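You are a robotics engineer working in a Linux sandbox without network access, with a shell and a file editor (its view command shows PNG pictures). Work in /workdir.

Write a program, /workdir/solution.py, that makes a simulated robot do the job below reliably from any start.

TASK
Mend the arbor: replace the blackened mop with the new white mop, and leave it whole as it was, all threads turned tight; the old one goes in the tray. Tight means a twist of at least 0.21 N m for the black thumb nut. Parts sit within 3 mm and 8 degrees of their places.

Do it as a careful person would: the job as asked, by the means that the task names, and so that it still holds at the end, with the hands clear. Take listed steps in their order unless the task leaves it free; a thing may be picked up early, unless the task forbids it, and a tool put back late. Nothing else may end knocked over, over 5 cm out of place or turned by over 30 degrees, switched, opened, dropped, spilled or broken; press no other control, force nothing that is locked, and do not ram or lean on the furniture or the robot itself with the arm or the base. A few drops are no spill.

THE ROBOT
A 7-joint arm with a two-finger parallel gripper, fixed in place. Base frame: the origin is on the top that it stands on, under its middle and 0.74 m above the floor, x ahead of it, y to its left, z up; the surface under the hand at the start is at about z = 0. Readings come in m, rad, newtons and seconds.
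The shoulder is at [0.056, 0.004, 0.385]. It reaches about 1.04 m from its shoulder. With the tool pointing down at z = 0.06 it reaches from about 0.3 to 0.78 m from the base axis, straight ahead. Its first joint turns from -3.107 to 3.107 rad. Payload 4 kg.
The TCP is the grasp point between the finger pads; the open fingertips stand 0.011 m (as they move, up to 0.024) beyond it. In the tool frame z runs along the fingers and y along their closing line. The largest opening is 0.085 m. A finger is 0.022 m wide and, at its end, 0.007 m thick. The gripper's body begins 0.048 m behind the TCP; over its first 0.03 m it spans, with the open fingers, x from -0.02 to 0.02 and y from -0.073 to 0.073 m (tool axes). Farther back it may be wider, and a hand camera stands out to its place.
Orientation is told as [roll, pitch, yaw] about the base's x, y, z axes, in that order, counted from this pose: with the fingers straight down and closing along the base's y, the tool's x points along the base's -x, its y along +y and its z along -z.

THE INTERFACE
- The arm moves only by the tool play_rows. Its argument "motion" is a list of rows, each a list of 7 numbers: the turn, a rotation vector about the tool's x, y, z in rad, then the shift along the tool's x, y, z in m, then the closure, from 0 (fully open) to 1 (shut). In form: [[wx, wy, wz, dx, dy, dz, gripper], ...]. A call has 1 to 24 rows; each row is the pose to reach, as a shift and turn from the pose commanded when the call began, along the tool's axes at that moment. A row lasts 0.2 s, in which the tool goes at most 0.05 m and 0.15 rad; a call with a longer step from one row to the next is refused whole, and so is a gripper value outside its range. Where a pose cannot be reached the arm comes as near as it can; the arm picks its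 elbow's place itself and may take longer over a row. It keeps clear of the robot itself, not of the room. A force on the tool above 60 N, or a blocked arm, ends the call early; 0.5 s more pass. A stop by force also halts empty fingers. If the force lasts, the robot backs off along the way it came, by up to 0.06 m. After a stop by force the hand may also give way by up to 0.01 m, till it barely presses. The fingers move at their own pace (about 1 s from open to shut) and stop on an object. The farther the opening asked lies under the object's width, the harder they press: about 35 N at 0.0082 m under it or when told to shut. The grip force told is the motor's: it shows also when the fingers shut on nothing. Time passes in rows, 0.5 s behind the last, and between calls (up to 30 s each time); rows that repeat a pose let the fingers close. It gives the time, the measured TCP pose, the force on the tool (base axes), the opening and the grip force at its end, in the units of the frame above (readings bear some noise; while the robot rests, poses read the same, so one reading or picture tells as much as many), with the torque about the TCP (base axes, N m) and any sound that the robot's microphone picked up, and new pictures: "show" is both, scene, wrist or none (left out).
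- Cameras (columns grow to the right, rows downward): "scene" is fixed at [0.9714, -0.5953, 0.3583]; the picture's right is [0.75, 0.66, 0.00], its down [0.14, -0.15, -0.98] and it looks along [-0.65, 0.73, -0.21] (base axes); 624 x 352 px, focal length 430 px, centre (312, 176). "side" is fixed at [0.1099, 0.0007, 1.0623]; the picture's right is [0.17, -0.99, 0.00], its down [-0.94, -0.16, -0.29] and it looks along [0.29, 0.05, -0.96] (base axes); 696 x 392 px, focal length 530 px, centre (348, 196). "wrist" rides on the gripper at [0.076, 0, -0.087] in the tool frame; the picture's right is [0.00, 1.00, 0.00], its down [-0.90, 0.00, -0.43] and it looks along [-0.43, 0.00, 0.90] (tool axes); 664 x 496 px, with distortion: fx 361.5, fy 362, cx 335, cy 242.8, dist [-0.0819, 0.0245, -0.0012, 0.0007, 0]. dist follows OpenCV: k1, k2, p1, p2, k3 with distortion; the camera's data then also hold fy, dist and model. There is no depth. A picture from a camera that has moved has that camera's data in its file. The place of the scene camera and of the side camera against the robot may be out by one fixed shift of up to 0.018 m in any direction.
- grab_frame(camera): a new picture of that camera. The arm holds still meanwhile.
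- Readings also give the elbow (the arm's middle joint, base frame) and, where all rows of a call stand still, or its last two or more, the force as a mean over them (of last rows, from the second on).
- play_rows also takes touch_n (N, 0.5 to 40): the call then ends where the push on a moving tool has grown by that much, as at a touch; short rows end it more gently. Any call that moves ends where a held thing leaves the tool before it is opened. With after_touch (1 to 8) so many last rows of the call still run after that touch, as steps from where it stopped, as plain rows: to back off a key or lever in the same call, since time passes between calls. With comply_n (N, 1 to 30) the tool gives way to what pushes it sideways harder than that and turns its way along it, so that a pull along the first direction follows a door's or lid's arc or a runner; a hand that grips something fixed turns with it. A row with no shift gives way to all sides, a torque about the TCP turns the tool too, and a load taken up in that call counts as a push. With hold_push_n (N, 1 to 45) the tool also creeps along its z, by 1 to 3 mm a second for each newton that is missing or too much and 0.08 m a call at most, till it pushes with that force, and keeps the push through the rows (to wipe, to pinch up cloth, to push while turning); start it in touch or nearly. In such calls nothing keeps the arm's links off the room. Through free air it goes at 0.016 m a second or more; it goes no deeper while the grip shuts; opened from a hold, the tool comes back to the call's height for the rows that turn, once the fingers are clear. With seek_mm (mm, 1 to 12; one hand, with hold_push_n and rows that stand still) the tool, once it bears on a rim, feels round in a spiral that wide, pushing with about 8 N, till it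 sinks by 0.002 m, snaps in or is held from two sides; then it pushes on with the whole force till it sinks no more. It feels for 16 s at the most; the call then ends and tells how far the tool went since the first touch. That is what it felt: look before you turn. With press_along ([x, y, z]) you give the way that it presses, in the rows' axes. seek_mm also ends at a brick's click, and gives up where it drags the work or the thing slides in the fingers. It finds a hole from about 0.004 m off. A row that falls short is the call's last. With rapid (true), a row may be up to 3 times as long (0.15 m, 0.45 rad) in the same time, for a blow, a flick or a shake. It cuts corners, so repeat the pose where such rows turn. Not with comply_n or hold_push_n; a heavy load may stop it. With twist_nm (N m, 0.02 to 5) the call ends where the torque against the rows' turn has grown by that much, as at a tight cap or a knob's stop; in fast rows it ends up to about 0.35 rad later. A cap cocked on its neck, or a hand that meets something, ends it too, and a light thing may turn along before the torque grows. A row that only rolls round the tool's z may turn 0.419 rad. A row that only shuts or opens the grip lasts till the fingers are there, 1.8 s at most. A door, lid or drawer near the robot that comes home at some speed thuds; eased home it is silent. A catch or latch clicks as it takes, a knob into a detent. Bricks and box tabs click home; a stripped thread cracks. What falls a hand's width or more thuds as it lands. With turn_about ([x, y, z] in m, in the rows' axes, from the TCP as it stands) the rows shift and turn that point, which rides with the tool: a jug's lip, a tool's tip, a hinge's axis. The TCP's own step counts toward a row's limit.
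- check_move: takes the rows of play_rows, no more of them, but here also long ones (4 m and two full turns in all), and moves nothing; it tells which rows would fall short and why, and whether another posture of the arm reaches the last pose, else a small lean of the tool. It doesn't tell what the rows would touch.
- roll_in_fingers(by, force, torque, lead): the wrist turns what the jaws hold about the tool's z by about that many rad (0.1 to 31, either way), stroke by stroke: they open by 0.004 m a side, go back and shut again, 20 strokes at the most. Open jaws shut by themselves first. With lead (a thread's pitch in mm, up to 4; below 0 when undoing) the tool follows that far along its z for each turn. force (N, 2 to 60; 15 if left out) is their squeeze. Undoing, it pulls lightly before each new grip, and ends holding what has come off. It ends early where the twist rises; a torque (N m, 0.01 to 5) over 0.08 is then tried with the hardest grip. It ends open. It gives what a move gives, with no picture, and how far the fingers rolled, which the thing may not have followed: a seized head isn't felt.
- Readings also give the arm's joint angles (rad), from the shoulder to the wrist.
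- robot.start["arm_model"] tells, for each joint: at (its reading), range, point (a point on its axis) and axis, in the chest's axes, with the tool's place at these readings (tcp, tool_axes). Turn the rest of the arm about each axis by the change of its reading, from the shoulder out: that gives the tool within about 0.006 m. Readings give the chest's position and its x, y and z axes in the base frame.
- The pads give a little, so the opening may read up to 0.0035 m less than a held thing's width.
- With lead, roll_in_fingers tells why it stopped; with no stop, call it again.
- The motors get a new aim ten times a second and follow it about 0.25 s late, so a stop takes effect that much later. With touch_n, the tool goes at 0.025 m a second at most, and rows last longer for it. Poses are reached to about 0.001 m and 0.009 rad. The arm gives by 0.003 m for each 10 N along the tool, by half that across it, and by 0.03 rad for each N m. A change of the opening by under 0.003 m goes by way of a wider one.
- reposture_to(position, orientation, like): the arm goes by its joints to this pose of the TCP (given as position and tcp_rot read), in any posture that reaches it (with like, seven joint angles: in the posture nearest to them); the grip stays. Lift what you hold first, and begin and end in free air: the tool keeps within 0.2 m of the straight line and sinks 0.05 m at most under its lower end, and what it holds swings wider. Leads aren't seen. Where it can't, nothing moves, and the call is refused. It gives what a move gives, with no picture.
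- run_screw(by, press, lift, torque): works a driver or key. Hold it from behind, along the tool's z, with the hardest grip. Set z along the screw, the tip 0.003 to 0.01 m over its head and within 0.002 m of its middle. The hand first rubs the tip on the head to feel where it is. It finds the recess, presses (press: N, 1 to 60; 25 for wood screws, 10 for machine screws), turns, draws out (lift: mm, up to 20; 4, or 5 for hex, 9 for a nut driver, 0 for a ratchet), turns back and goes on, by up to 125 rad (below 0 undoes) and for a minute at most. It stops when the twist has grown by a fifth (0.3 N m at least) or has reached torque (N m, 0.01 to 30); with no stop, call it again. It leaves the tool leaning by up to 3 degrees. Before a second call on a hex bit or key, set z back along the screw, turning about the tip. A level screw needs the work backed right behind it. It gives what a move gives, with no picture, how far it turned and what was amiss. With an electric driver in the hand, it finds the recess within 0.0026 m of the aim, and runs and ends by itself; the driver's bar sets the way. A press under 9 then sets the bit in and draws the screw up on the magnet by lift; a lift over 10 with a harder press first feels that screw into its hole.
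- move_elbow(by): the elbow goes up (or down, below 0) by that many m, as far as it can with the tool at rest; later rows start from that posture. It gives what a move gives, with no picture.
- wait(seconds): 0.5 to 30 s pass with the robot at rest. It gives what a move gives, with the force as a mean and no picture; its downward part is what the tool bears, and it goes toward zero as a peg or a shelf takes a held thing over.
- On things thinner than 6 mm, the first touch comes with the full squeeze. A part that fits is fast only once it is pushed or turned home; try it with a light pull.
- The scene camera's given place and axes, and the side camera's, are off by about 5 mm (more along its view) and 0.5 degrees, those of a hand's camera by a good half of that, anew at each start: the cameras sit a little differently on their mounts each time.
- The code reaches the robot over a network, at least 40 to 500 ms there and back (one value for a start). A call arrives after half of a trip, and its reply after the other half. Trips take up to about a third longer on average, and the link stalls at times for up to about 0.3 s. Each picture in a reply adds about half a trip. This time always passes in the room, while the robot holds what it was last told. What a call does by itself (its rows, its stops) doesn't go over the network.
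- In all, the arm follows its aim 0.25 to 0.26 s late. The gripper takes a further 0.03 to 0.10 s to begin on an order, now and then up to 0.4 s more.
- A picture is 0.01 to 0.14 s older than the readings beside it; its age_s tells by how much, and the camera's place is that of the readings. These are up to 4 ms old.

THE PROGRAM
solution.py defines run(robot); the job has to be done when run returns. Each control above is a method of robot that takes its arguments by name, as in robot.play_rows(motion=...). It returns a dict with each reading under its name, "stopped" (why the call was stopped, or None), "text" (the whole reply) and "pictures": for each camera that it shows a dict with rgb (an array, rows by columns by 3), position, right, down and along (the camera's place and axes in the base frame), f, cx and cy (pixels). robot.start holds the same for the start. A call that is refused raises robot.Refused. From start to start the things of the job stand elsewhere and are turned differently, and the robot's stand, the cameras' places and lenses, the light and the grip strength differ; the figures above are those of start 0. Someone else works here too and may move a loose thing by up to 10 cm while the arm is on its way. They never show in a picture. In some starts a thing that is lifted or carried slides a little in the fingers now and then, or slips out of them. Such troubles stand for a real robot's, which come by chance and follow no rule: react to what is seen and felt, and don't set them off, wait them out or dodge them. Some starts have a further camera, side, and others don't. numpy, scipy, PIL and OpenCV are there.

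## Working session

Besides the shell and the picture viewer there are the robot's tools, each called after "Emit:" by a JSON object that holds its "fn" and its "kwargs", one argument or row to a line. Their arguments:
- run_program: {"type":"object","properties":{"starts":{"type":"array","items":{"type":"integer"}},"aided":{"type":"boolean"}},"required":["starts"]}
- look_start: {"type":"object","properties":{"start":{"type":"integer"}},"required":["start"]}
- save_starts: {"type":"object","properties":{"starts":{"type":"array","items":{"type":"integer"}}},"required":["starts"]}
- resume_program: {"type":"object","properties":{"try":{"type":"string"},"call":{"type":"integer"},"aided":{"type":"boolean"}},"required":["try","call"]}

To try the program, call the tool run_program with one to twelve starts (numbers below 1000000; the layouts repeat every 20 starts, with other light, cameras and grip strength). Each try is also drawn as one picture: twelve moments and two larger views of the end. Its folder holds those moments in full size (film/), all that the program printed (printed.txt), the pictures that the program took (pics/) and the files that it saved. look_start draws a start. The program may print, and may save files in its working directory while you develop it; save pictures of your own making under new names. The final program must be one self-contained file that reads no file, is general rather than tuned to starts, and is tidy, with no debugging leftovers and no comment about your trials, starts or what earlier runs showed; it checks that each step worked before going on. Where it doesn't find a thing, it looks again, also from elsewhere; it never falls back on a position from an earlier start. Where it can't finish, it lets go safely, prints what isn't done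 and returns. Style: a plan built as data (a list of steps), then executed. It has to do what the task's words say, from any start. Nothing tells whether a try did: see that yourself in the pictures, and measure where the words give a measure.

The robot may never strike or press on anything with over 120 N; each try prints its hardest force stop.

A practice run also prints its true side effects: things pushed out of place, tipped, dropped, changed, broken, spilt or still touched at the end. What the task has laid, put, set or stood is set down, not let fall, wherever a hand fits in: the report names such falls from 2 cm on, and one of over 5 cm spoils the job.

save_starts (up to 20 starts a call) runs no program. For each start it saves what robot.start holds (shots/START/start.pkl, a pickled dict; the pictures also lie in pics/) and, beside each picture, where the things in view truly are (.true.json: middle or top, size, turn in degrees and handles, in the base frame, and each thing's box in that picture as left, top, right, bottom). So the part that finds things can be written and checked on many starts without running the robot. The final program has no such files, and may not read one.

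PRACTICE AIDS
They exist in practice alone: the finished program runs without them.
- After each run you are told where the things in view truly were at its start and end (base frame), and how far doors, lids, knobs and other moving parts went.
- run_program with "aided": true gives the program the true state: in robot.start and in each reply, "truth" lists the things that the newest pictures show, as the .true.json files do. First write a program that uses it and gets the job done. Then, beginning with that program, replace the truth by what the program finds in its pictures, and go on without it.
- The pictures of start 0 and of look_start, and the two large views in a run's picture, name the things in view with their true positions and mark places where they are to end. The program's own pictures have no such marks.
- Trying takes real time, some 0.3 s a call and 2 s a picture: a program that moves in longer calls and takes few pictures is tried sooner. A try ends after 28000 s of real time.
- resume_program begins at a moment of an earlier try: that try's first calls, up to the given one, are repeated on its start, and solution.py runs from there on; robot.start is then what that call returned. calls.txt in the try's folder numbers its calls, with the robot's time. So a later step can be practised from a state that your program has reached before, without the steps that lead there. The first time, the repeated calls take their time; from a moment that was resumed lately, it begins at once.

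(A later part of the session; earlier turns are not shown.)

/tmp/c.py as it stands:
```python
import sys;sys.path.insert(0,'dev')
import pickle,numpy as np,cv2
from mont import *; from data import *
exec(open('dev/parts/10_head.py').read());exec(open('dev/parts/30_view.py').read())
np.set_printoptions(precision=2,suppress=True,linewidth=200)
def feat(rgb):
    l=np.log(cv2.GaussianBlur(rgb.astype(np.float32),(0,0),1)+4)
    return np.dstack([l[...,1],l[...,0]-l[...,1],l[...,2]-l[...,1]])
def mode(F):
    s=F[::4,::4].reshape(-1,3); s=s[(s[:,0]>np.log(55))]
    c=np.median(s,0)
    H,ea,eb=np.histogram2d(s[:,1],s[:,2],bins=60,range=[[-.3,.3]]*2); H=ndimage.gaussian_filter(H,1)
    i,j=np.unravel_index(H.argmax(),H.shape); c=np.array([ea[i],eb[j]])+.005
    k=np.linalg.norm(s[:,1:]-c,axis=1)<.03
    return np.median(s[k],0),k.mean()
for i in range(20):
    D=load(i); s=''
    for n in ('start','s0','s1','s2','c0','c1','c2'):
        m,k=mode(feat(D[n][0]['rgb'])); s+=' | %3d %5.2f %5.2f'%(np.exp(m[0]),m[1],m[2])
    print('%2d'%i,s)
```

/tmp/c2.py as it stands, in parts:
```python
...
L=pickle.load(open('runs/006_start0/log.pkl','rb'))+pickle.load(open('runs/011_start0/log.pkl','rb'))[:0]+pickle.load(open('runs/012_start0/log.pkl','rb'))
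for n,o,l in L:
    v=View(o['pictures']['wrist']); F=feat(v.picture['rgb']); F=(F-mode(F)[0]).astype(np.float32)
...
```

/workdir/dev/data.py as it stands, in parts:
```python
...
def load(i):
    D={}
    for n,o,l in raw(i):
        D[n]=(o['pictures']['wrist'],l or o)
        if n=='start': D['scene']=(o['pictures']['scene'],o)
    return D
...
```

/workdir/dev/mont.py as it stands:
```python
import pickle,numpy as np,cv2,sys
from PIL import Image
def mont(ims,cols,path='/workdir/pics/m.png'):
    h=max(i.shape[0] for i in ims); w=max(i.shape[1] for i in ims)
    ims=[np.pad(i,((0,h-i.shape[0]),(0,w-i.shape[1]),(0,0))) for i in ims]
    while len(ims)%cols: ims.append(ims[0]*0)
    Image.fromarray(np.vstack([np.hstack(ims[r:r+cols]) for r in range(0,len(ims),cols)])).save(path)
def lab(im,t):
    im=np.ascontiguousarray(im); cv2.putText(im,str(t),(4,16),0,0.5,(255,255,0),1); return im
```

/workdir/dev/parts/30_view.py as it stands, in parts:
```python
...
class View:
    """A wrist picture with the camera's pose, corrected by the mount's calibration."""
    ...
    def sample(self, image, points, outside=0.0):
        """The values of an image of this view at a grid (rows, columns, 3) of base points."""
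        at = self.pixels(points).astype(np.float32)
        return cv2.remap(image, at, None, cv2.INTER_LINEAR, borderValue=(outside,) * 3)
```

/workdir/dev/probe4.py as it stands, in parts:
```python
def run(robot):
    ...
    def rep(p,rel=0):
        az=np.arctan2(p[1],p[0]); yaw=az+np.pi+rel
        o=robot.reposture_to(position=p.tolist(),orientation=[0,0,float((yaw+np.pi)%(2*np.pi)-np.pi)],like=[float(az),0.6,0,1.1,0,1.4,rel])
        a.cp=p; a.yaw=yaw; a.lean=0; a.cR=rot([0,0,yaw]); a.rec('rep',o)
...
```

```bash
cd /workdir && sed -i "s/^for n,o,l in L:/for n,o,l in [x for x in L if 'wrist' in x[1]['pictures']]:/" /tmp/c2.py && python /tmp/c2.py
```

```text
block              120 [-0.68 -0.44 -0.18 -0.08 -0.01] [-0.24 -0.23 -0.19 -0.08 -0.05] [-0.11 -0.1  -0.09 -0.08 -0.06]
tray               55 [-1.04 -0.82 -0.64 -0.51 -0.43] [0.75 0.82 0.91 0.99 1.04] [-0.18 -0.14 -0.12 -0.08 -0.06]
traywall           51 [-1.68 -1.22 -0.85 -0.56 -0.41] [0.39 0.49 0.89 1.03 1.23] [-0.24 -0.17 -0.12 -0.05 -0.03]
white              77 [0.06 0.19 0.31 0.42 0.5 ] [0.04 0.04 0.04 0.05 0.05] [-0.09 -0.08 -0.07 -0.06 -0.06]
hub                73 [-0.86 -0.48 -0.34 -0.03  0.25] [0.05 0.1  0.2  0.28 0.32] [-0.3  -0.26 -0.19 -0.1  -0.08]
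nut                120 [-1.07 -0.92 -0.7  -0.57 -0.5 ] [0.04 0.05 0.06 0.07 0.07] [-0.1  -0.08 -0.06 -0.05 -0.05]
red                120 [-1.13 -1.04 -0.81 -0.63 -0.38] [0.05 0.18 0.5  0.65 0.72] [-0.09 -0.08 -0.07 -0.06 -0.05]
panel              67 [-0.86 -0.74 -0.64 -0.39 -0.05] [-0.24 -0.22 -0.21 -0.11 -0.04] [-0.15 -0.14 -0.13 -0.1  -0.07]
paper              82 [-0.71 -0.11  0.28  0.38  0.55] [-0.22  0.03  0.03  0.04  0.04] [-0.13 -0.06 -0.05 -0.05 -0.04]
T black thumb nut  22 [-1.01 -0.92 -0.69 -0.41 -0.37] [0.04 0.05 0.06 0.08 0.08] [-0.13 -0.12 -0.08 -0.05 -0.04]
T steel flange     21 [-1.09  0.12  0.46  0.61  0.62] [0.01 0.01 0.02 0.05 0.74] [-0.1  -0.08 -0.02 -0.    0.02]
T red felt mop     15 [-0.69 -0.59 -0.52 -0.49 -0.46] [0.59 0.6  0.63 0.7  0.72] [-0.08 -0.08 -0.08 -0.06 -0.06]
T brass spacer     10 [-0.49 -0.23 -0.11 -0.07 -0.01] [0.21 0.25 0.26 0.29 0.29] [-0.88 -0.87 -0.77 -0.73 -0.66]
T blackened mop    9 [-0.76 -0.65 -0.52 -0.49 -0.43] [0.04 0.04 0.04 0.04 0.04] [-0.09 -0.09 -0.08 -0.07 -0.07]
T black inner      5 [-0.13 -0.12 -0.1  -0.    0.06] [0.07 0.07 0.07 0.07 0.07] [-0.14 -0.14 -0.14 -0.13 -0.13]
```

```bash
cd /workdir && cat > /tmp/o.py <<'EOF'
exec(open('/tmp/c.py').read().split('for i in range(20)')[0])
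L=pickle.load(open('runs/006_start0/log.pkl','rb'))+pickle.load(open('runs/011_start0/log.pkl','rb'))+pickle.load(open('runs/012_start0/log.pkl','rb'))
D={n:(o,l) for n,o,l in L}
H={'black thumb nut':.014,'steel flange':.01,'red felt mop':.014,'brass spacer':.018,'blackened mop':.016,'white mop':.016}
ims=[]
for n,p in (('black thumb nut low','black thumb nut'),('black thumb nut held','black thumb nut'),('steel flange low','steel flange'),('steel flange held','steel flange'),('stack steel flange','steel flange'),('brass spacer low','brass spacer'),('brass spacer held','brass spacer'),('stack brass spacer','brass spacer'),('red felt mop low','red felt mop'),('red felt mop held','red felt mop'),('stack red felt mop','red felt mop'),('stack black','blackened mop'),('w low','white mop'),('w held','white mop'),('w done','white mop'),('jit0','brass spacer'),('look black','blackened mop'),('held black','blackened mop'),('jit0','white mop'),('look steel flange','steel flange')):
    o,l=D[n]; v=View(o['pictures']['wrist'])
    t=[t for t in o['truth'] if t['name']==p]; t=sorted(t,key=lambda t:-t['centre'][2] if 'stack' in n or 'jit' in n else t['centre'][2])[0]
    c=np.array(t['centre']); g=np.arange(-.04,.04,.00025); X,Y=np.meshgrid(g,g)
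    ex=v.axes[:,0]*[1,1,0]; ex/=np.linalg.norm(ex); ey=np.cross(ex,[0,0,1])
    im=v.sample(v.picture['rgb'],c+[0,0,H[p]/2]+X[...,None]*ex+Y[...,None]*ey)
    im=np.clip(255*(im/200.)**.7,0,255).astype(np.uint8)
    for r in range(-40,41,5): cv2.line(im,(160+4*r,314),(160+4*r,319),(255,255,0))
    ims.append(lab(im,n))
mont(ims,5)
EOF
python /tmp/o.py
```

```text
(no output)
```

View /workdir/pics/m.png

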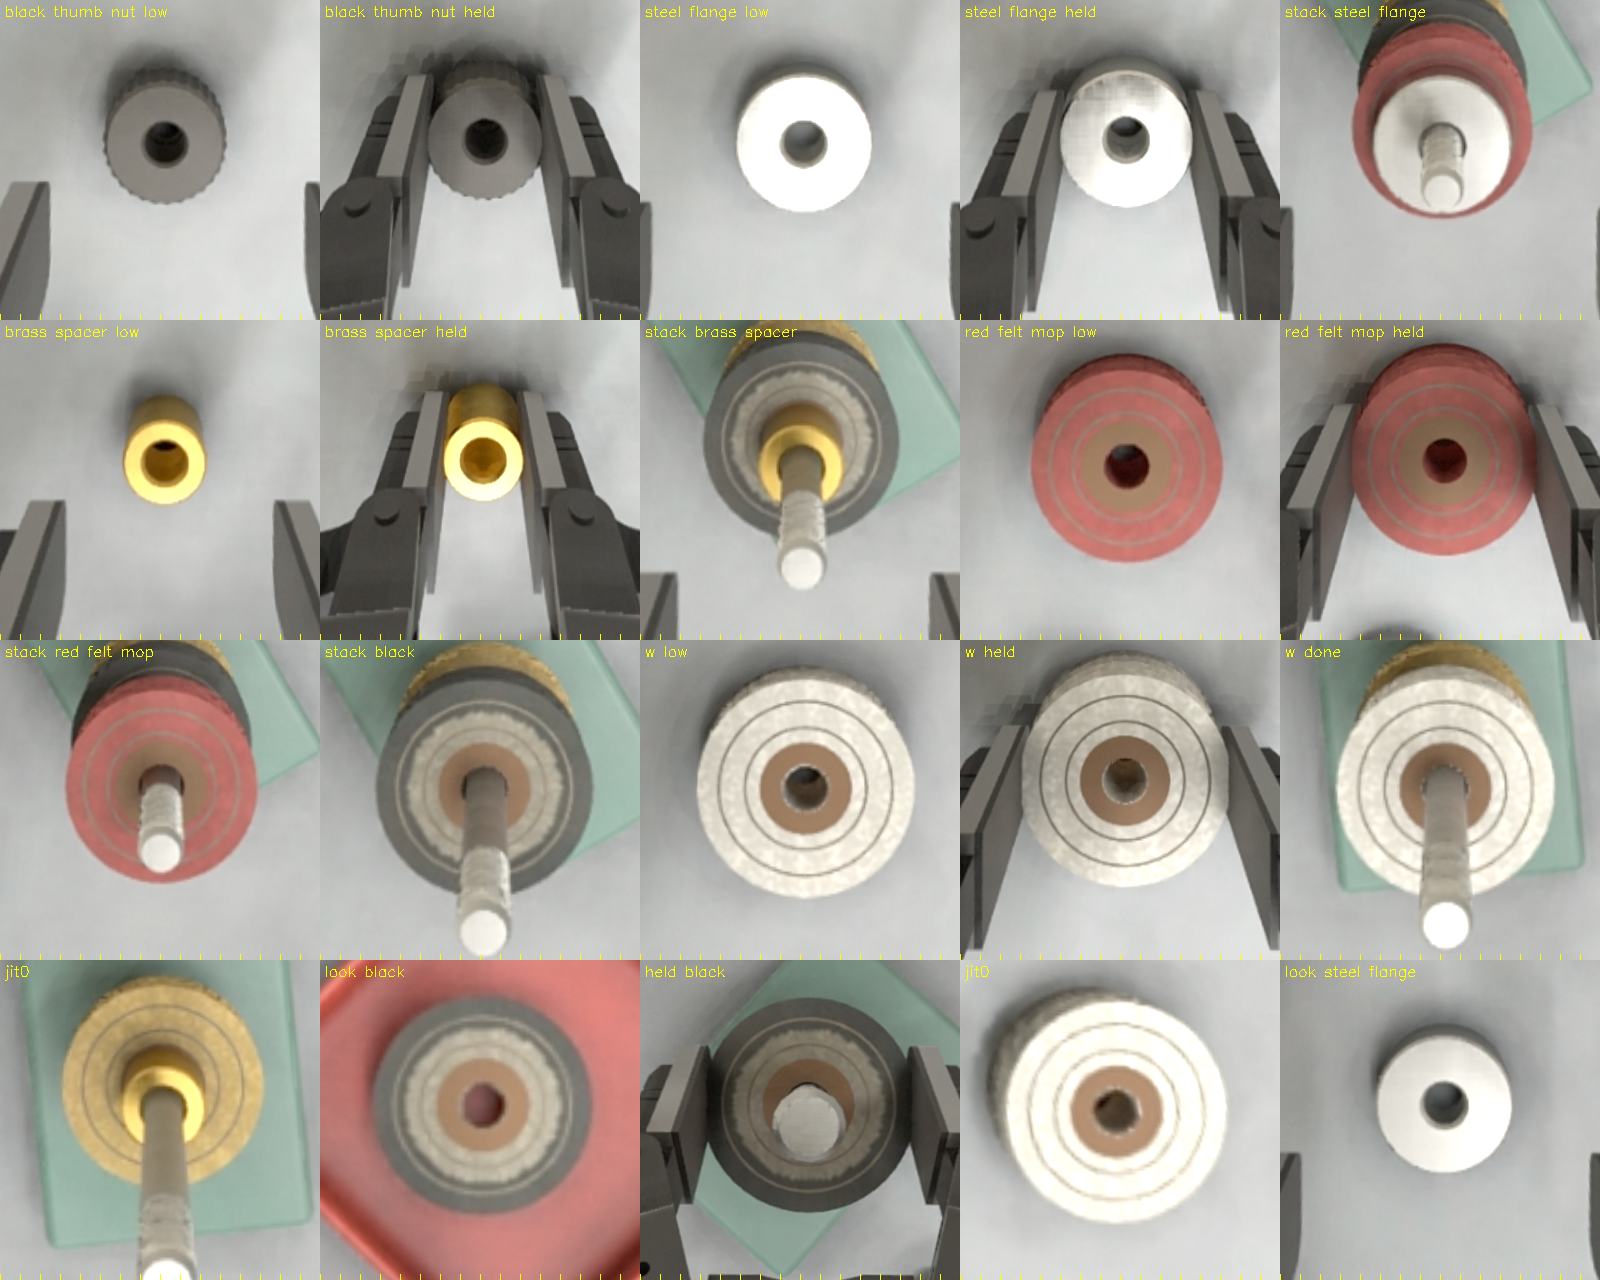

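```bash
cd /workdir && cat > dev/parts/10_head.py <<'EOF'
"""Mend the arbor: swap the blackened mop for the white one and close the stack again.

Everything is found with the wrist camera. Lengths are in metres and angles in radians,
in the base frame. The place of a round part is the middle of its upper face.
"""
from collections import namedtuple

import cv2
import numpy as np
from scipy import ndimage, optimize
from scipy.spatial import cKDTree
from scipy.spatial.transform import Rotation

UP = np.array([0.0, 0.0, 1.0])
TURN = 2 * np.pi
EOF
cat > dev/parts/20_things.py <<'EOF'


# ---------------------------------------------------------------- what the things are like

# A colour is a box in (brightness, redness, blueness), each a log against the table's grey.
Colour = namedtuple("Colour", "low high")
GREY = Colour((-0.70, -0.015, -0.02), (0.35, 0.013, 0.02))
GREEN = Colour((-0.50, -0.35, -0.16), (0.30, -0.13, -0.03))
DARK_GREEN = Colour((-1.30, -0.35, -0.22), (-0.45, -0.13, -0.06))
RED = Colour((-1.60, 0.40, -0.30), (0.10, 1.50, 0.05))
BRASS = Colour((-1.00, 0.12, -1.30), (0.50, 0.50, -0.45))
CREAM = Colour((-0.15, 0.028, -0.11), (0.90, 0.075, -0.04))
DARK = Colour((-2.20, 0.010, -0.17), (-0.30, 0.130, -0.02))
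STEEL = Colour((-0.45, -0.010, -0.13), (0.90, 0.080, 0.03))

# edges: radii of the circles on the upper face; face: the radius at which it has its colour;
# bite: how far the fingertips reach down its side.
Part = namedtuple("Part", "name radius height edges colour face bite")
NUT = Part("thumb nut", 0.0155, 0.014, (0.0151, 0.0056), DARK, 0.010, 0.0105)
FLANGE = Part("flange", 0.018, 0.010, (0.0170, 0.0058), STEEL, 0.012, 0.0078)
RED_MOP = Part("red mop", 0.025, 0.014, (0.0240, 0.0110, 0.0056), RED, 0.021, 0.011)
SPACER = Part("spacer", 0.011, 0.018, (0.0101, 0.0056), BRASS, 0.008, 0.013)
OLD_MOP = Part("blackened mop", 0.028, 0.016, (0.0272, 0.0113, 0.0056), DARK, 0.025, 0.012)
NEW_MOP = Part("white mop", 0.028, 0.016, (0.0272, 0.0113, 0.0056), CREAM, 0.018, 0.010)
YELLOW_MOP = Part("yellow mop", 0.026, 0.014, (0.0250,), BRASS, 0.018, 0.0)

STACK = (YELLOW_MOP, SPACER, OLD_MOP, SPACER, RED_MOP, FLANGE, NUT)
STACK_FOOT = 0.055
SPINDLE_TOP, SPINDLE_TIP = 0.166, 0.0042
PITCH, THREAD_TURNS = 0.0015, 6.1
BLOCK_HALF, BLOCK_TOP = (0.065, 0.045), 0.030
TRAY_HALF, TRAY_RIM, TRAY_FLOOR = (0.055, 0.055), 0.025, 0.004
LEAFLET_HALF, LEAFLET_TOP, LEAFLET_SLOPE = (0.21, 0.0965), 0.27, 0.5

# A shape is a list of level patches: (colour, height, (x from, x to, y from, y to), weight).
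Spot = namedtuple("Spot", "place yaw score")


def slab(colour, z, half, weight, band=0.016):
    """The patches of a level rectangle of one colour, which its surroundings don't have."""
    x, y = half
    sides = [(-x, x, y, y + band), (-x, x, -y - band, -y),
             (x, x + band, -y, y), (-x - band, -x, -y, y)]
    return [(colour, z, (-x, x, -y, y), weight)] + [(colour, z, s, -weight / 4) for s in sides]


def leaflet_strip(colour, z, left, right, weight):
    """The patch in which the leaflet's sloping board passes through the height z."""
    y = LEAFLET_SLOPE * z - LEAFLET_HALF[1]
    return colour, z, (left, right, y - 0.006, y + 0.006), weight


BLOCK_SHAPE = slab(GREEN, BLOCK_TOP, BLOCK_HALF, 1.0)
ARBOR_SHAPE = BLOCK_SHAPE + [(RED, 0.130, (-0.022, 0.022, -0.022, 0.022), 1.0)]
TRAY_SHAPE = slab(RED, 0.016, TRAY_HALF, 1.0)
LEAFLET_SHAPE = (
    [leaflet_strip(CREAM, z, -0.21, 0.21, 1.0) for z in (0.01, 0.10, 0.17, 0.24)]
    + [leaflet_strip(CREAM, z, 0.215, 0.25, -0.3) for z in (0.01, 0.10, 0.17, 0.24)]
    + [leaflet_strip(DARK_GREEN, z, 0.075, 0.165, 1.0) for z in (0.025, 0.068)]
    + [(CREAM, 0.01, (-0.21, 0.21, -0.135, -0.105), -1.0)])
EOF
cat > dev/parts/25_geometry.py <<'EOF'


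# ---------------------------------------------------------------- geometry

Pose = namedtuple("Pose", "place yaw lean")


def axes(yaw, lean=0.0):
    """The tool's axes; a lean tips the fingers toward the camera's side."""
    return Rotation.from_euler("xyz", [0, lean, yaw]).as_matrix() @ np.diag([-1.0, 1.0, -1.0])


def heading(yaw):
    return np.array([np.cos(yaw), np.sin(yaw), 0.0])


def outward_yaw(place):
    """The yaw at which the camera is on the far side and the wrist mid-way in its range."""
    return np.arctan2(place[1], place[0]) + np.pi


def at_height(place, z):
    return np.array([place[0], place[1], z])


def apart(a, b):
    """Level distance."""
    return np.linalg.norm((np.asarray(a) - b)[..., :2], axis=-1)


def ring(radius, count=32):
    angles = np.arange(count) * TURN / count
    return radius * np.column_stack([np.cos(angles), np.sin(angles), np.zeros(count)])


def grid(middle, reach, step):
    """Level points about a middle, as (rows along y, columns along x, 3)."""
    ticks = step * np.arange(-round(reach / step), round(reach / step) + 1)
    x, y = np.meshgrid(ticks, ticks)
    return middle + np.stack([x, y, np.zeros_like(x)], -1)


def fingertip(width):
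    """How far the fingertips stand beyond the TCP at this opening."""
    return np.interp(width, (0.021, 0.030, 0.042, 0.056, 0.0685, 0.085),
                     (0.0242, 0.0235, 0.0223, 0.0199, 0.0169, 0.011))


def finger_balls(width):
    """Balls (x, y, z, radius) in the tool frame that cover the fingers."""
    half, tip = width / 2, fingertip(width)
    finger = [(half + 0.005, tip - 0.006, 0.011), (half + 0.006, tip - 0.018, 0.012),
              (half + 0.008, tip - 0.032, 0.014), (half + 0.014, tip - 0.048, 0.018),
              (half / 2 + 0.034, -0.048, 0.017), (0.052, -0.068, 0.021)]
    return np.array([(0, side * y, z, r) for y, z, r in finger for side in (-1, 1)])


def hand_balls(width):
    """Balls that cover the fingers, the palm, the wrist and what is mounted on it."""
    body = [(0, 0, z, 0.047) for z in (-0.09, -0.14, -0.19, -0.24, -0.29)]
    mounted = [(0.08, 0, -0.10, 0.035), (-0.05, 0, -0.12, 0.03), (0.055, 0, -0.17, 0.05)]
    return np.vstack([finger_balls(width), body, mounted])
EOF
cat > dev/parts/30_view.py <<'EOF'


# ---------------------------------------------------------------- pictures

def tints(rgb):
    """A picture as (brightness, redness, blueness) against its commonest grey, the table."""
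    red, green, blue = cv2.split(np.log(cv2.GaussianBlur(rgb.astype(np.float32), (0, 0), 0.8) + 4))
    image = np.dstack([green, red - green, blue - green])
    lit = image[::4, ::4][green[::4, ::4] > np.percentile(green, 30)]
    counts, reds, blues = np.histogram2d(lit[:, 1], lit[:, 2], 60, [(-0.3, 0.3)] * 2)
    i, j = np.unravel_index(ndimage.gaussian_filter(counts, 1).argmax(), counts.shape)
    table = np.hypot(lit[:, 1] - reds[i] - 0.005, lit[:, 2] - blues[j] - 0.005) < 0.025
    return image - np.median(lit[table], axis=0)


def likeness(values, colour):
    """1 where the tints have the colour, fading to 0 just outside it."""
    beyond = np.maximum(np.float32(colour.low) - values, values - np.float32(colour.high))
    return np.clip(1 - (beyond / np.float32([0.1, 0.012, 0.012])).max(-1), 0, 1)


class View:
    """A wrist picture and where it was taken from; `hidden` are balls that block the sight."""

    def __init__(self, picture, mount, hidden):
        given = np.column_stack([picture[k] for k in ("right", "down", "along")])
        self.given = np.array(picture["position"]), Rotation.from_matrix(given).as_matrix()
        self.focal = np.array([picture["f"], picture.get("fy", picture["f"])])
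        self.centre = np.array([picture["cx"], picture["cy"]])
        self.dist = np.array(picture.get("dist", np.zeros(5)), float)
        self.correct(mount)
        self.tints = tints(picture["rgb"])
        self.open = np.ones(self.tints.shape[:2], np.float32)
        for ball in hidden:
            outline = self.pixels(ball[:3] + ring(1.1 * ball[3], 16) @ self.axes.T)
            cv2.fillConvexPoly(self.open, outline.astype(np.int32), 0)

    def correct(self, mount):
        """Applies the camera's shift and turn on its mount (six numbers, in its own axes)."""
        place, given = self.given
        self.eye = place + given @ mount[:3]
        self.axes = given @ Rotation.from_rotvec(mount[3:]).as_matrix()

    def pixels(self, points):
        """Where base points (..., 3) show in the picture."""
        d = (points - self.eye) @ self.axes
        x, y = np.moveaxis(np.clip(d[..., :2] / np.maximum(d[..., 2:], 1e-3), -1.6, 1.6), -1, 0)
        k1, k2, p1, p2, k3 = self.dist
        rr = x * x + y * y
        gain = 1 + rr * (k1 + rr * (k2 + rr * k3))
        bent = np.stack([x * gain + 2 * p1 * x * y + p2 * (rr + 2 * x * x),
                         y * gain + 2 * p2 * x * y + p1 * (rr + 2 * y * y)], -1)
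        return bent * self.focal + self.centre

    def sample(self, image, points):
        """An image of this view at base points (rows, columns, 3); zero outside the picture."""
        return cv2.remap(image, self.pixels(points).astype(np.float32), None, cv2.INTER_LINEAR)

    def evidence(self, colour):
        """+1 where the picture has the colour, -1 on bare table, 0 where that can't be told."""
        smooth = cv2.blur(self.tints, (3, 3))
        return (likeness(smooth, colour) - likeness(smooth, GREY)) * self.open


def find_shape(views, shape, near, reach, step, turn=TURN):
    """The spot within reach of `near` where the views best show a shape that repeats by `turn`."""
    size = max(np.hypot(*np.abs(patch[2]).reshape(2, 2).max(1)) for patch in shape)
    cells, inner = grid(at_height(near, 0), reach + size, step), grid(np.zeros(3), size, step)
    shown = {c: [v.evidence(c) for v in views] for c in {patch[0] for patch in shape}}
    layers = {}
    for colour, z in {patch[:2] for patch in shape}:
        seen = sum(v.sample(v.open, cells + z * UP) for v in views)
        told = sum(v.sample(e, cells + z * UP) for v, e in zip(views, shown[colour]))
        layers[colour, z] = told / np.maximum(seen, 1)
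    best = Spot(None, 0.0, -1.0)
    for yaw in np.arange(0, turn, np.radians(5)):
        x, y = inner @ heading(yaw), inner @ heading(yaw + TURN / 4)
        kernels = dict.fromkeys(layers, 0)
        for colour, z, (x0, x1, y0, y1), weight in shape:
            inside = (np.clip(np.minimum(x - x0, x1 - x) / step + 0.5, 0, 1)
                      * np.clip(np.minimum(y - y0, y1 - y) / step + 0.5, 0, 1))
            kernels[colour, z] += weight * inside / inside.sum()
        score = sum(cv2.filter2D(layers[k], -1, kernels[k], borderType=cv2.BORDER_CONSTANT)
                    for k in layers) / sum(abs(patch[3]) for patch in shape)
        score[apart(cells, near) > reach] = -1
        if score.max() > best.score:
            best = Spot(cells.reshape(-1, 3)[score.argmax()], yaw, float(score.max()))
    return best


def edge_contrast(view, circles, centres, gap):
    """From 0 to 1, how plainly the view shows the circles (radius, rise) about each centre."""
    total = 0
    for radius, rise in circles:
        inner, outer = (view.sample(view.tints, centres[:, None] + ring(r, 24) + rise * UP)
                        for r in (radius - gap, radius + gap))
        change = np.linalg.norm(inner - outer, axis=-1)
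        total += (change / (change + 0.15)).mean(1)
    return total / len(circles)


def fit_circles(view, circles, centre):
    """Refines the centre of level circles from their edges.

    Also gives by what share they look too large, and the share of their length that fits.
    """
    spokes = ring(1.0, 64)
    scale = 0.0
    for window in (0.0018, 0.0010):
        offsets = np.linspace(-window, window, 25)
        terms, misses, weights = [], [], []
        for radius, rise in circles:
            points = spokes[:, None] * (radius * (1 + scale) + offsets)[:, None]
            profile = view.sample(view.tints, centre + rise * UP + points)
            slope = np.linalg.norm(ndimage.gaussian_filter1d(
                profile, 0.0003 / (offsets[1] - offsets[0]), axis=1, order=1, mode="nearest"), axis=-1)
            peak, change = slope.argmax(1), slope.sum(1)
            terms.append(np.column_stack([spokes[:, :2], np.full(len(spokes), radius)]))
            misses.append(offsets[peak])
            weights.append(change / (change + 0.1) * (peak > 2) * (peak < len(offsets) - 3))
        terms, misses, weights = map(np.concatenate, (terms, misses, weights))
        fix = np.zeros(3)
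        for spread in (0.001, 0.0006, 0.0004, 0.0003):
            trust = np.sqrt(weights / (1 + ((misses - terms @ fix) / spread) ** 2))
            fix = np.linalg.lstsq(terms * trust[:, None], misses * trust, rcond=None)[0]
        centre, scale = centre + at_height(fix, 0), scale + fix[2]
    return centre, scale, float(np.mean((weights > 0.4) & (abs(misses - terms @ fix) < 0.0005)))


Sighting = namedtuple("Sighting", "place scale fit")


def find_part(view, part, near, reach, more=()):
    """A part that lies flat within reach of `near`, at its height; `more` are circles that go with it."""
    circles = [(radius, 0.0) for radius in part.edges] + list(more)
    step = 0.001 if reach < 0.03 else 0.002
    cells = grid(near, reach, step)
    face = np.ones((2 * round(part.face / step) + 1,) * 2, np.float32)
    face *= abs(apart(grid(np.zeros(3), part.face, step), 0) - part.face) < 0.6 * step
    margin = len(face) // 2
    coloured = view.sample(likeness(view.tints, part.colour), grid(near, reach + margin * step, step))
    share = cv2.filter2D(coloured, -1, face / face.sum())[margin:-margin, margin:-margin]
    likely = share > 0.45
    if not likely.any():
        return None
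    centres = cells[likely]
    contrast = np.concatenate([edge_contrast(view, circles, some, step)
                               for some in np.array_split(centres, len(centres) // 4000 + 1)])
    score = contrast * np.sqrt(share[likely])
    found = Sighting(*fit_circles(view, circles, centres[score.argmax()]))
    DBG.append((contrast[score.argmax()], share[likely][score.argmax()], found.scale, found.fit))
    return found


def stack_top(stack):
    return STACK_FOOT + sum(part.height for part in stack)


def find_stack(view, stack, near, reach):
    """The uppermost part of a stack, by its own circles, the wider part under it and the spindle's tip."""
    top, z = stack[-1], stack_top(stack)
    more = [(SPINDLE_TIP, SPINDLE_TOP - z)]
    if stack[-2].radius > top.radius + 0.005:
        more.append((stack[-2].edges[0], -top.height))
    return find_part(view, top, at_height(near, z), reach, more)


def solve_mount(sightings):
    """The camera's shift and turn on its mount, from still things seen from several sides.

    `sightings` has a list of (view, place seen) for each thing.
    """
    pixels = [[view.pixels(place) for view, place in seen] for seen in sightings]

    def misses(guess):
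        rows = [guess[:3] / 0.003 * 0.3, guess[3:6] / 0.006 * 0.3]
        for seen, marks, xy in zip(sightings, pixels, guess[6:].reshape(-1, 2)):
            for (view, place), mark in zip(seen, marks):
                view.correct(guess[:6])
                rows.append(view.pixels(at_height(xy, place[2])) - mark)
        return np.concatenate(rows)

    first = np.concatenate([np.zeros(6)] + [seen[-1][1][:2] for seen in sightings])
    return optimize.least_squares(misses, first, loss="soft_l1", f_scale=0.6, x_scale=0.001).x[:6]
EOF
cat > dev/vis.py <<'EOF'
import sys;sys.path.insert(0,'/workdir/dev')
import pickle,time,glob
from mont import *; from data import *
DBG=[]
for f in sorted(glob.glob('/workdir/dev/parts/[123]*.py')): exec(open(f).read())
np.set_printoptions(precision=2,suppress=True,linewidth=200)
def mk(pic,l,mount=np.zeros(6)):
    R=Rotation.from_euler('xyz',l['tcp_rot']).as_matrix()@np.diag([-1.,1,-1])
    b=finger_balls(l['width']); b[:,:3]=b[:,:3]@R.T+l['position']
    return View(pic,mount,b)
def terr(s,T,per): return '%5.1f %4.0f s%.2f'%(apart(s.place[:2],T[:2])*1e3,(np.degrees(s.yaw)-T[2]+per/2)%per-per/2,s.score)
EOF
cat > /tmp/t1.py <<'EOF'
exec(open('/workdir/dev/vis.py').read())
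for i in range(20):
    D=load(i); T=TRUE[i]; t=time.time()
    V={n:mk(*D[n]) for n in D if n!='scene'}
    S=[V['s0'],V['s1'],V['s2']]
    a0=find_shape([V['start']],ARBOR_SHAPE,np.array([.45,0,0]),.6,.006,np.pi)
    a=find_shape(S,ARBOR_SHAPE,np.array([.45,0,0]),.6,.006,np.pi)
    tr=find_shape(S,TRAY_SHAPE,a.place,.55,.006,np.pi/2)
    t1=time.time()
    lf=find_shape(S,LEAFLET_SHAPE,a.place,.7,.012)
    print('%2d'%i,'start',terr(a0,T['arbor'],180),'| arbor',terr(a,T['arbor'],180),'| tray',terr(tr,T['tray'],90),'| leaflet',terr(lf,T['leaflet'],360) if 'leaflet' in T else lf,'t %.1f %.1f'%(t1-t,time.time()-t1))
EOF
python /tmp/t1.py
```

```text
 0 start  12.6   -5 s0.54 | arbor   2.0    0 s0.53 | tray   8.1   -1 s0.55 | leaflet   8.2    0 s0.59 t 1.8 1.0
 1 start 342.5   58 s0.33 | arbor   4.1   -2 s0.50 | tray   5.4    0 s0.56 | leaflet  27.2   -1 s0.62 t 1.3 0.9
 2 start  16.6    0 s0.54 | arbor   3.6    0 s0.44 | tray   6.0    3 s0.52 | leaflet  43.2    0 s0.46 t 1.3 1.2
 3 start  22.1    2 s0.50 | arbor   3.2    2 s0.39 | tray   7.2    4 s0.52 | leaflet  13.6   -2 s0.57 t 1.6 1.2
 4 start  10.0   -2 s0.49 | arbor   2.2   -2 s0.44 | tray  14.0    1 s0.54 | leaflet  12.2   -2 s0.56 t 1.4 0.9
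 5 start   5.8   -2 s0.50 | arbor   3.2   -2 s0.47 | tray   6.3    1 s0.56 | leaflet   6.1    0 s0.55 t 1.4 0.9
 6 start   6.4    2 s0.52 | arbor   2.2    2 s0.49 | tray   5.8   -5 s0.50 | leaflet   5.8    0 s0.64 t 1.3 0.9
 7 start   9.4    2 s0.44 | arbor 164.0   72 s0.49 | tray   1.0    3 s0.62 | leaflet Spot(place=array([0.32, 0.38, 0.  ]), yaw=np.float64(5.497787143782138), score=0.4448094964027405) t 1.3 0.9
 8 start  12.8   -1 s0.50 | arbor   2.8   -1 s0.51 | tray   2.2    3 s0.53 | leaflet  13.5   -2 s0.61 t 1.3 0.9
 9 start  11.0   -1 s0.50 | arbor   1.4   -1 s0.51 | tray   4.2    2 s0.57 | leaflet  19.2   -5 s0.58 t 1.3 0.9
10 start   9.8    0 s0.50 | arbor   3.6    0 s0.44 | tray   9.4   -1 s0.57 | leaflet 203.4 -109 s0.48 t 1.3 0.9
11 start 275.3   43 s0.31 | arbor 187.9   48 s0.51 | tray   2.0   -2 s0.68 | leaflet   9.5   -4 s0.53 t 1.3 0.9
12 start  10.0    3 s0.50 | arbor   4.0   -2 s0.47 | tray   9.4    1 s0.47 | leaflet Spot(place=array([0.65, 0.1 , 0.  ]), yaw=np.float64(1.5707963267948966), score=0.4819665551185608) t 1.3 0.9
13 start 172.8   28 s0.52 | arbor 152.0  -62 s0.52 | tray   3.6    1 s0.64 | leaflet   4.1   -1 s0.57 t 1.3 0.9
14 start  24.0    7 s0.45 | arbor 160.0   42 s0.44 | tray   4.0    0 s0.62 | leaflet   8.2   -1 s0.50 t 1.3 0.9
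15 start  13.2    0 s0.50 | arbor   4.1    0 s0.49 | tray   8.2   -2 s0.53 | leaflet   7.3   -3 s0.58 t 1.3 0.9
16 start   8.2   -1 s0.53 | arbor   2.8   -1 s0.51 | tray   1.0    1 s0.56 | leaflet   5.0   -1 s0.54 t 1.3 0.9
17 start 322.4   14 s0.53 | arbor   3.0   -1 s0.49 | tray   5.8   -2 s0.57 | leaflet  35.9   -1 s0.45 t 1.3 0.9
18 start   8.9    2 s0.52 | arbor   2.8    2 s0.51 | tray   7.6    1 s0.58 | leaflet  11.7    0 s0.54 t 1.3 1.0
19 start 335.3   26 s0.43 | arbor 290.0  -74 s0.48 | tray   6.1    1 s0.58 | leaflet  15.8   -5 s0.50 t 1.3 0.9
```

```bash
cd /workdir && cat > /tmp/t2.py <<'EOF'
exec(open('/workdir/dev/vis.py').read())
ims=[]
for i,n in eval(sys.argv[1]):
    D=load(i); v=mk(*D[n]); sm=cv2.blur(v.tints,(3,3))
    out=np.zeros(sm.shape,np.float32)
    for c,rgb in ((GREY,(90,90,160)),(GREEN,(0,255,0)),(DARK_GREEN,(0,110,110)),(RED,(255,0,0)),(CREAM,(255,255,200)),(BRASS,(255,170,0))):
        out+=likeness(sm,c)[...,None]*np.float32(rgb)
    out=np.clip(out,0,255).astype(np.uint8); im=D[n][0]['rgb'].copy()
    cs,_=cv2.findContours((v.open<.5).astype(np.uint8),cv2.RETR_LIST,cv2.CHAIN_APPROX_SIMPLE); cv2.drawContours(im,cs,-1,(0,255,255),1)
    ims+=[lab(cv2.resize(im,None,fx=.65,fy=.65,interpolation=cv2.INTER_AREA),(i,n)),cv2.resize(out,None,fx=.65,fy=.65,interpolation=cv2.INTER_AREA)]
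mont(ims,4)
EOF
python /tmp/t2.py "[(7,'s0'),(7,'s1'),(7,'s2'),(10,'s0'),(10,'s1'),(10,'s2'),(12,'s0'),(12,'s2')]"
```

```text
(no output)
```

View /workdir/pics/m.png

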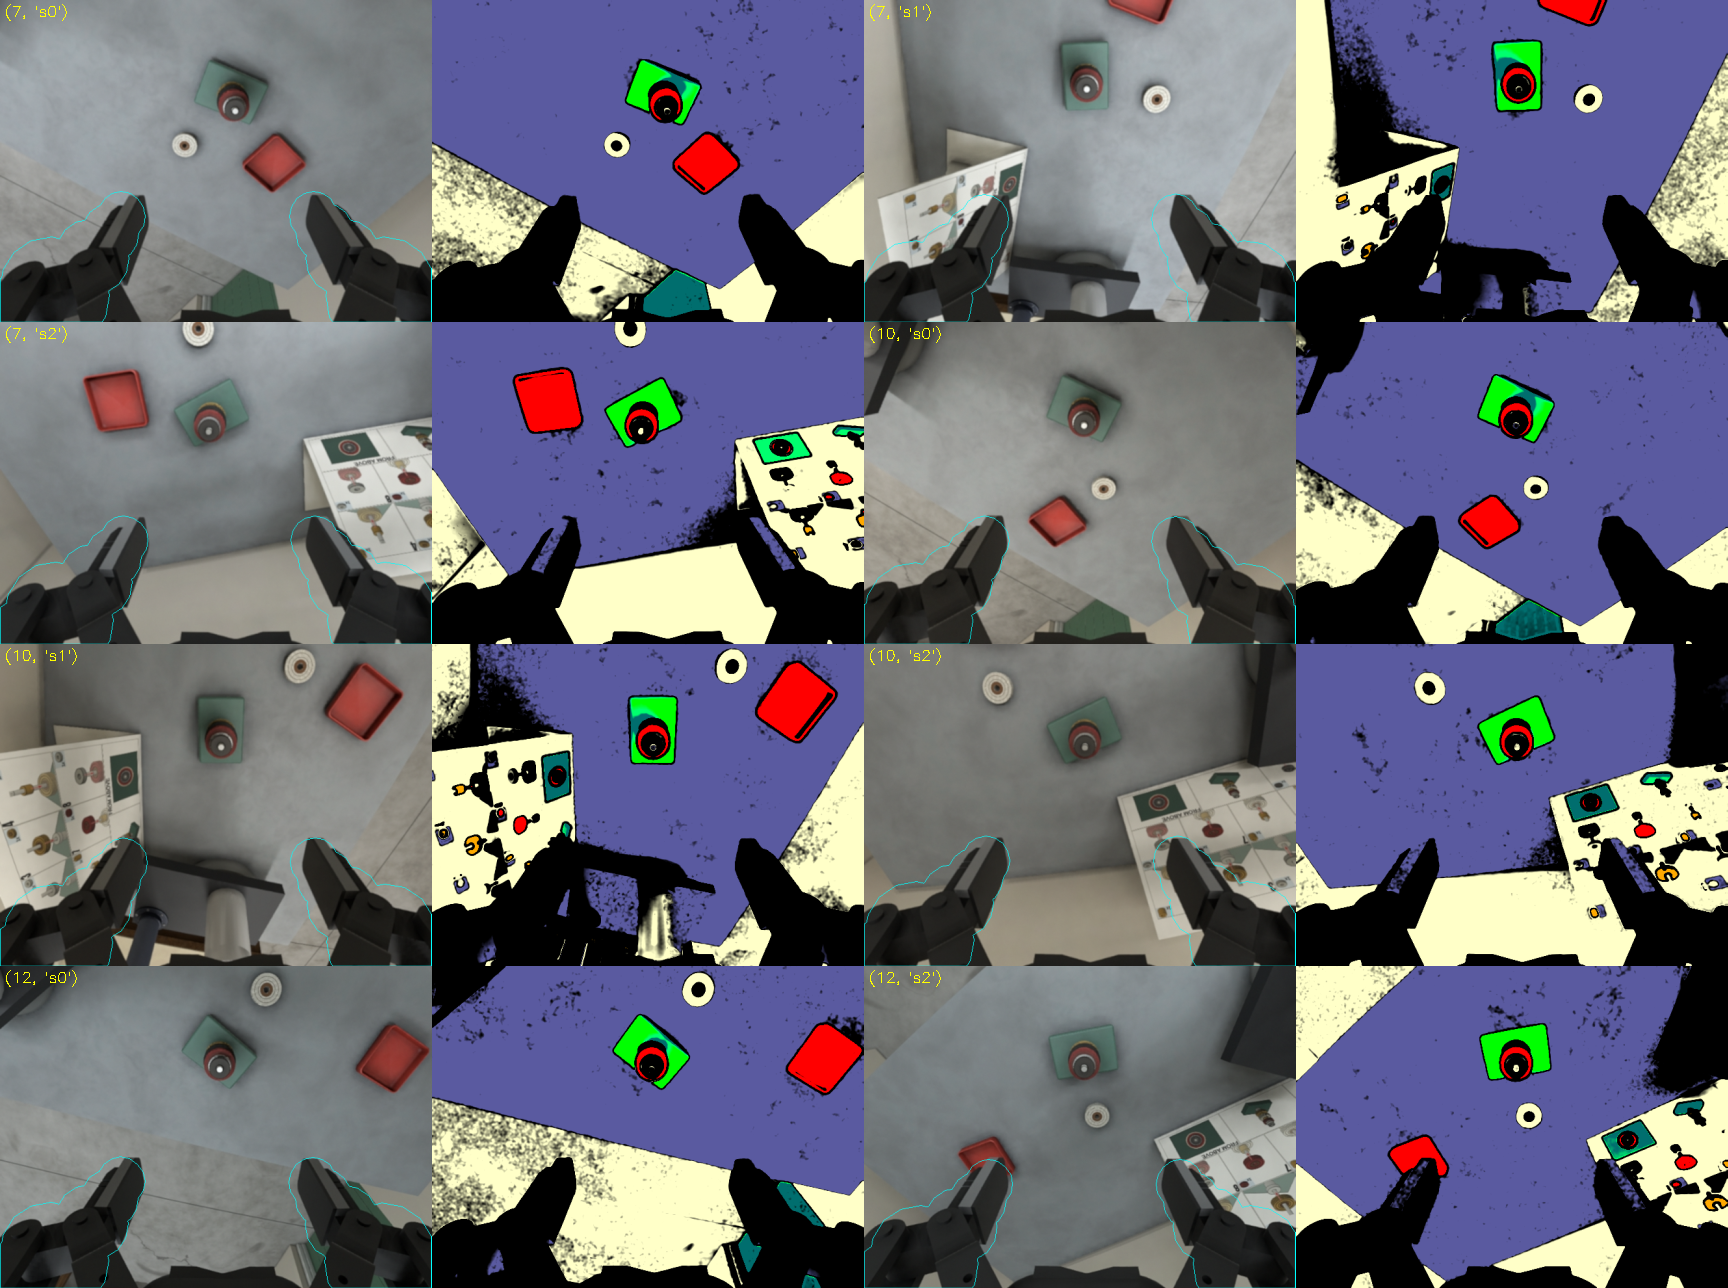

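```bash
cd /workdir && python - <<'EOF'
import re
p='dev/parts/20_things.py'; s=open(p).read()
s=s[:s.index('# A shape is a list')]+'''# A shape is a list of features, and a feature a list of level patches of some colour.
Patch = namedtuple("Patch", "colour z x0 x1 y0 y1")


def box_on_table(colour, z, half, band=0.02):
    """The shape of a coloured box with bare table round it."""
    x, y = half
    sides = [(-x, x, y, y + band), (-x, x, -y - band, -y),
             (x, x + band, -y, y), (-x - band, -x, -y, y)]
    return [[Patch(colour, z, -x, x, -y, y)], [Patch(GREY, z, *side) for side in sides]]


def on_leaflet(colour, z, left, right):
    """The patch in which the leaflet's sloping board passes through the height z."""
    y = LEAFLET_SLOPE * z - LEAFLET_HALF[1]
    return Patch(colour, z, left, right, y - 0.005, y + 0.005)


BLOCK_SHAPE = box_on_table(GREEN, 0.022, BLOCK_HALF)
ARBOR_SHAPE = BLOCK_SHAPE + [[Patch(RED, 0.130, -0.024, 0.024, -0.024, 0.024)]]
TRAY_SHAPE = box_on_table(RED, 0.014, TRAY_HALF)
LEAFLET_SHAPE = [
    [on_leaflet(CREAM, z, -0.21, 0.21) for z in (0.11, 0.17, 0.23)],
    [on_leaflet(GREEN, z, 0.075, 0.165) for z in (0.025, 0.068)],
    [on_leaflet(CREAM, z, *span) for z in (0.025, 0.068) for span in ((0.0, 0.06), (0.18, 0.21))],
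    [Patch(GREY, 0.0, -0.05, 0.25, -0.135, -0.105), on_leaflet(GREY, 0.025, 0.22, 0.26)],
]
'''
s=s.replace('''GREEN = Colour((-0.50, -0.35, -0.16), (0.30, -0.13, -0.03))
DARK_GREEN = Colour((-1.30, -0.35, -0.22), (-0.45, -0.13, -0.06))
''','''GREEN = Colour((-1.30, -0.35, -0.22), (0.30, -0.11, -0.03))
''')
open(p,'w').write(s)
p='dev/parts/30_view.py'; s=open(p).read()
a=s.index('    def evidence'); b=s.index('def edge_contrast')
s=s[:a]+'''    def shows(self, colour):
        return likeness(cv2.blur(self.tints, (3, 3)), colour) * self.open


def coverage(views, colour, grids, unseen):
    """For each grid of points, the share of the views that see the colour there."""
    shown = [view.shows(colour) for view in views]
    for points in grids:
        seen = sum(view.sample(view.open, points) for view in views)
        told = sum(view.sample(image, points) for view, image in zip(views, shown))
        yield (told + unseen * np.maximum(1 - seen, 0)) / np.maximum(seen, 1)


Spot = namedtuple("Spot", "place yaw score")


def find_shape(views, shape, near, reach, step, turn):
    """The spot within reach of `near` where the views best show a shape that repeats by `turn`."""
    patches = [patch for feature in shape for patch in feature]
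    size = max(np.hypot(max(-p.x0, p.x1), max(-p.y0, p.y1)) for p in patches)
    cells, kernel = grid(at_height(near, 0), reach + size, step), grid(np.zeros(3), size, step)
    layers = {}
    for colour in {p.colour for p in patches}:
        heights = sorted({p.z for p in patches if p.colour == colour})
        found = coverage(views, colour, [cells + z * UP for z in heights], unseen=0.3)
        layers.update({(colour, z): layer for z, layer in zip(heights, found)})
    best = Spot(None, 0.0, -1.0)
    for yaw in np.arange(0, turn, np.radians(5)):
        x, y = kernel @ heading(yaw), kernel @ heading(yaw + TURN / 4)
        score = 1.0
        for feature in shape:
            masks = {}
            for p in feature:
                inside = (np.clip(np.minimum(x - p.x0, p.x1 - x) / step + 0.5, 0, 1)
                          * np.clip(np.minimum(y - p.y0, p.y1 - y) / step + 0.5, 0, 1))
                masks[p[:2]] = masks.get(p[:2], 0) + inside / inside.sum() / len(feature)
            score = score * sum(cv2.filter2D(layers[key], -1, mask) for key, mask in masks.items())
        score = cv2.GaussianBlur(score, (0, 0), 0.005 / step) * (apart(cells, near) <= reach)
        if score.max() > best.score:
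            best = Spot(cells.reshape(-1, 3)[score.argmax()], yaw, float(score.max()))
    return best


'''+s[b:]
open(p,'w').write(s)
EOF
sed -i 's/a.place,.7,.012)/a.place,.7,.01,TURN)/' /tmp/t1.py; python /tmp/t1.py
```

```text
 0 start  12.6  -10 s0.17 | arbor   2.0    0 s0.11 | tray  10.6   -1 s0.43 | leaflet  14.6    5 s0.40 t 2.5 2.0
 1 start 503.6    3 s0.06 | arbor   4.1   -2 s0.11 | tray   5.4    0 s0.46 | leaflet   4.5   -1 s0.42 t 1.6 1.4
 2 start  16.6    0 s0.22 | arbor   3.6    0 s0.09 | tray   8.5    3 s0.43 | leaflet   2.8    0 s0.20 t 1.6 1.6
 3 start  27.9  -73 s0.21 | arbor   7.6   -3 s0.08 | tray  15.6    4 s0.44 | leaflet   9.4    3 s0.42 t 2.0 1.5
 4 start  23.1  -72 s0.11 | arbor   2.2   -2 s0.08 | tray  10.6    1 s0.43 | leaflet   0.0    3 s0.35 t 1.8 1.5
 5 start  11.4   -2 s0.13 | arbor   3.2   -2 s0.09 | tray   6.3    1 s0.47 | leaflet   4.1    0 s0.42 t 1.6 1.4
 6 start  11.2  -58 s0.17 | arbor   2.2   -3 s0.10 | tray  11.4   -5 s0.43 | leaflet  11.0    5 s0.45 t 1.6 1.5
 7 start  24.4   67 s0.10 | arbor   4.1   -3 s0.07 | tray   1.0    3 s0.51 | leaflet Spot(place=array([0.21, 0.32, 0.  ]), yaw=np.float64(6.19591884457987), score=0.21379344165325165) t 1.7 1.5
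 8 start  17.2   59 s0.15 | arbor   2.8   -1 s0.10 | tray   8.1    3 s0.44 | leaflet   5.0    3 s0.43 t 1.7 1.5
 9 start  17.0  -66 s0.18 | arbor   1.4   -1 s0.11 | tray   4.2    2 s0.44 | leaflet   5.8    0 s0.41 t 1.7 1.5
10 start  18.0   10 s0.16 | arbor 658.8  -70 s0.08 | tray  14.9    4 s0.45 | leaflet 825.3   11 s0.11 t 1.6 1.5
11 start  53.3  -57 s0.12 | arbor   1.0   -2 s0.09 | tray   2.0   -2 s0.58 | leaflet  13.9    6 s0.33 t 1.7 1.5
12 start  10.0    3 s0.10 | arbor   2.0   -2 s0.08 | tray  22.8   -4 s0.41 | leaflet Spot(place=array([-0.05,  0.36,  0.  ]), yaw=np.float64(0.7853981633974483), score=0.26172778010368347) t 1.7 1.6
13 start  19.1  -82 s0.15 | arbor   2.2   -2 s0.09 | tray   3.6    1 s0.55 | leaflet   6.7    4 s0.35 t 1.7 1.5
14 start  24.0   12 s0.18 | arbor   1.4    2 s0.07 | tray   7.2    0 s0.51 | leaflet   8.0    4 s0.29 t 1.7 1.5
15 start  19.1  -70 s0.19 | arbor   4.1    0 s0.10 | tray  16.5    3 s0.44 | leaflet   6.1    2 s0.42 t 1.8 1.6
16 start  14.1  -51 s0.15 | arbor   2.8   -1 s0.10 | tray  12.5    1 s0.44 | leaflet  11.7    4 s0.41 t 2.4 1.7
17 start  15.0  -11 s0.14 | arbor   3.0   -1 s0.10 | tray   9.1   -2 s0.44 | leaflet   5.0    4 s0.18 t 1.7 1.6
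18 start   8.9    2 s0.21 | arbor   2.8   -3 s0.09 | tray  13.3    1 s0.43 | leaflet   8.0    0 s0.36 t 1.8 1.5
19 start  26.9  -14 s0.13 | arbor   8.1    1 s0.09 | tray   6.1    1 s0.50 | leaflet   5.1    0 s0.32 t 1.7 1.5
```

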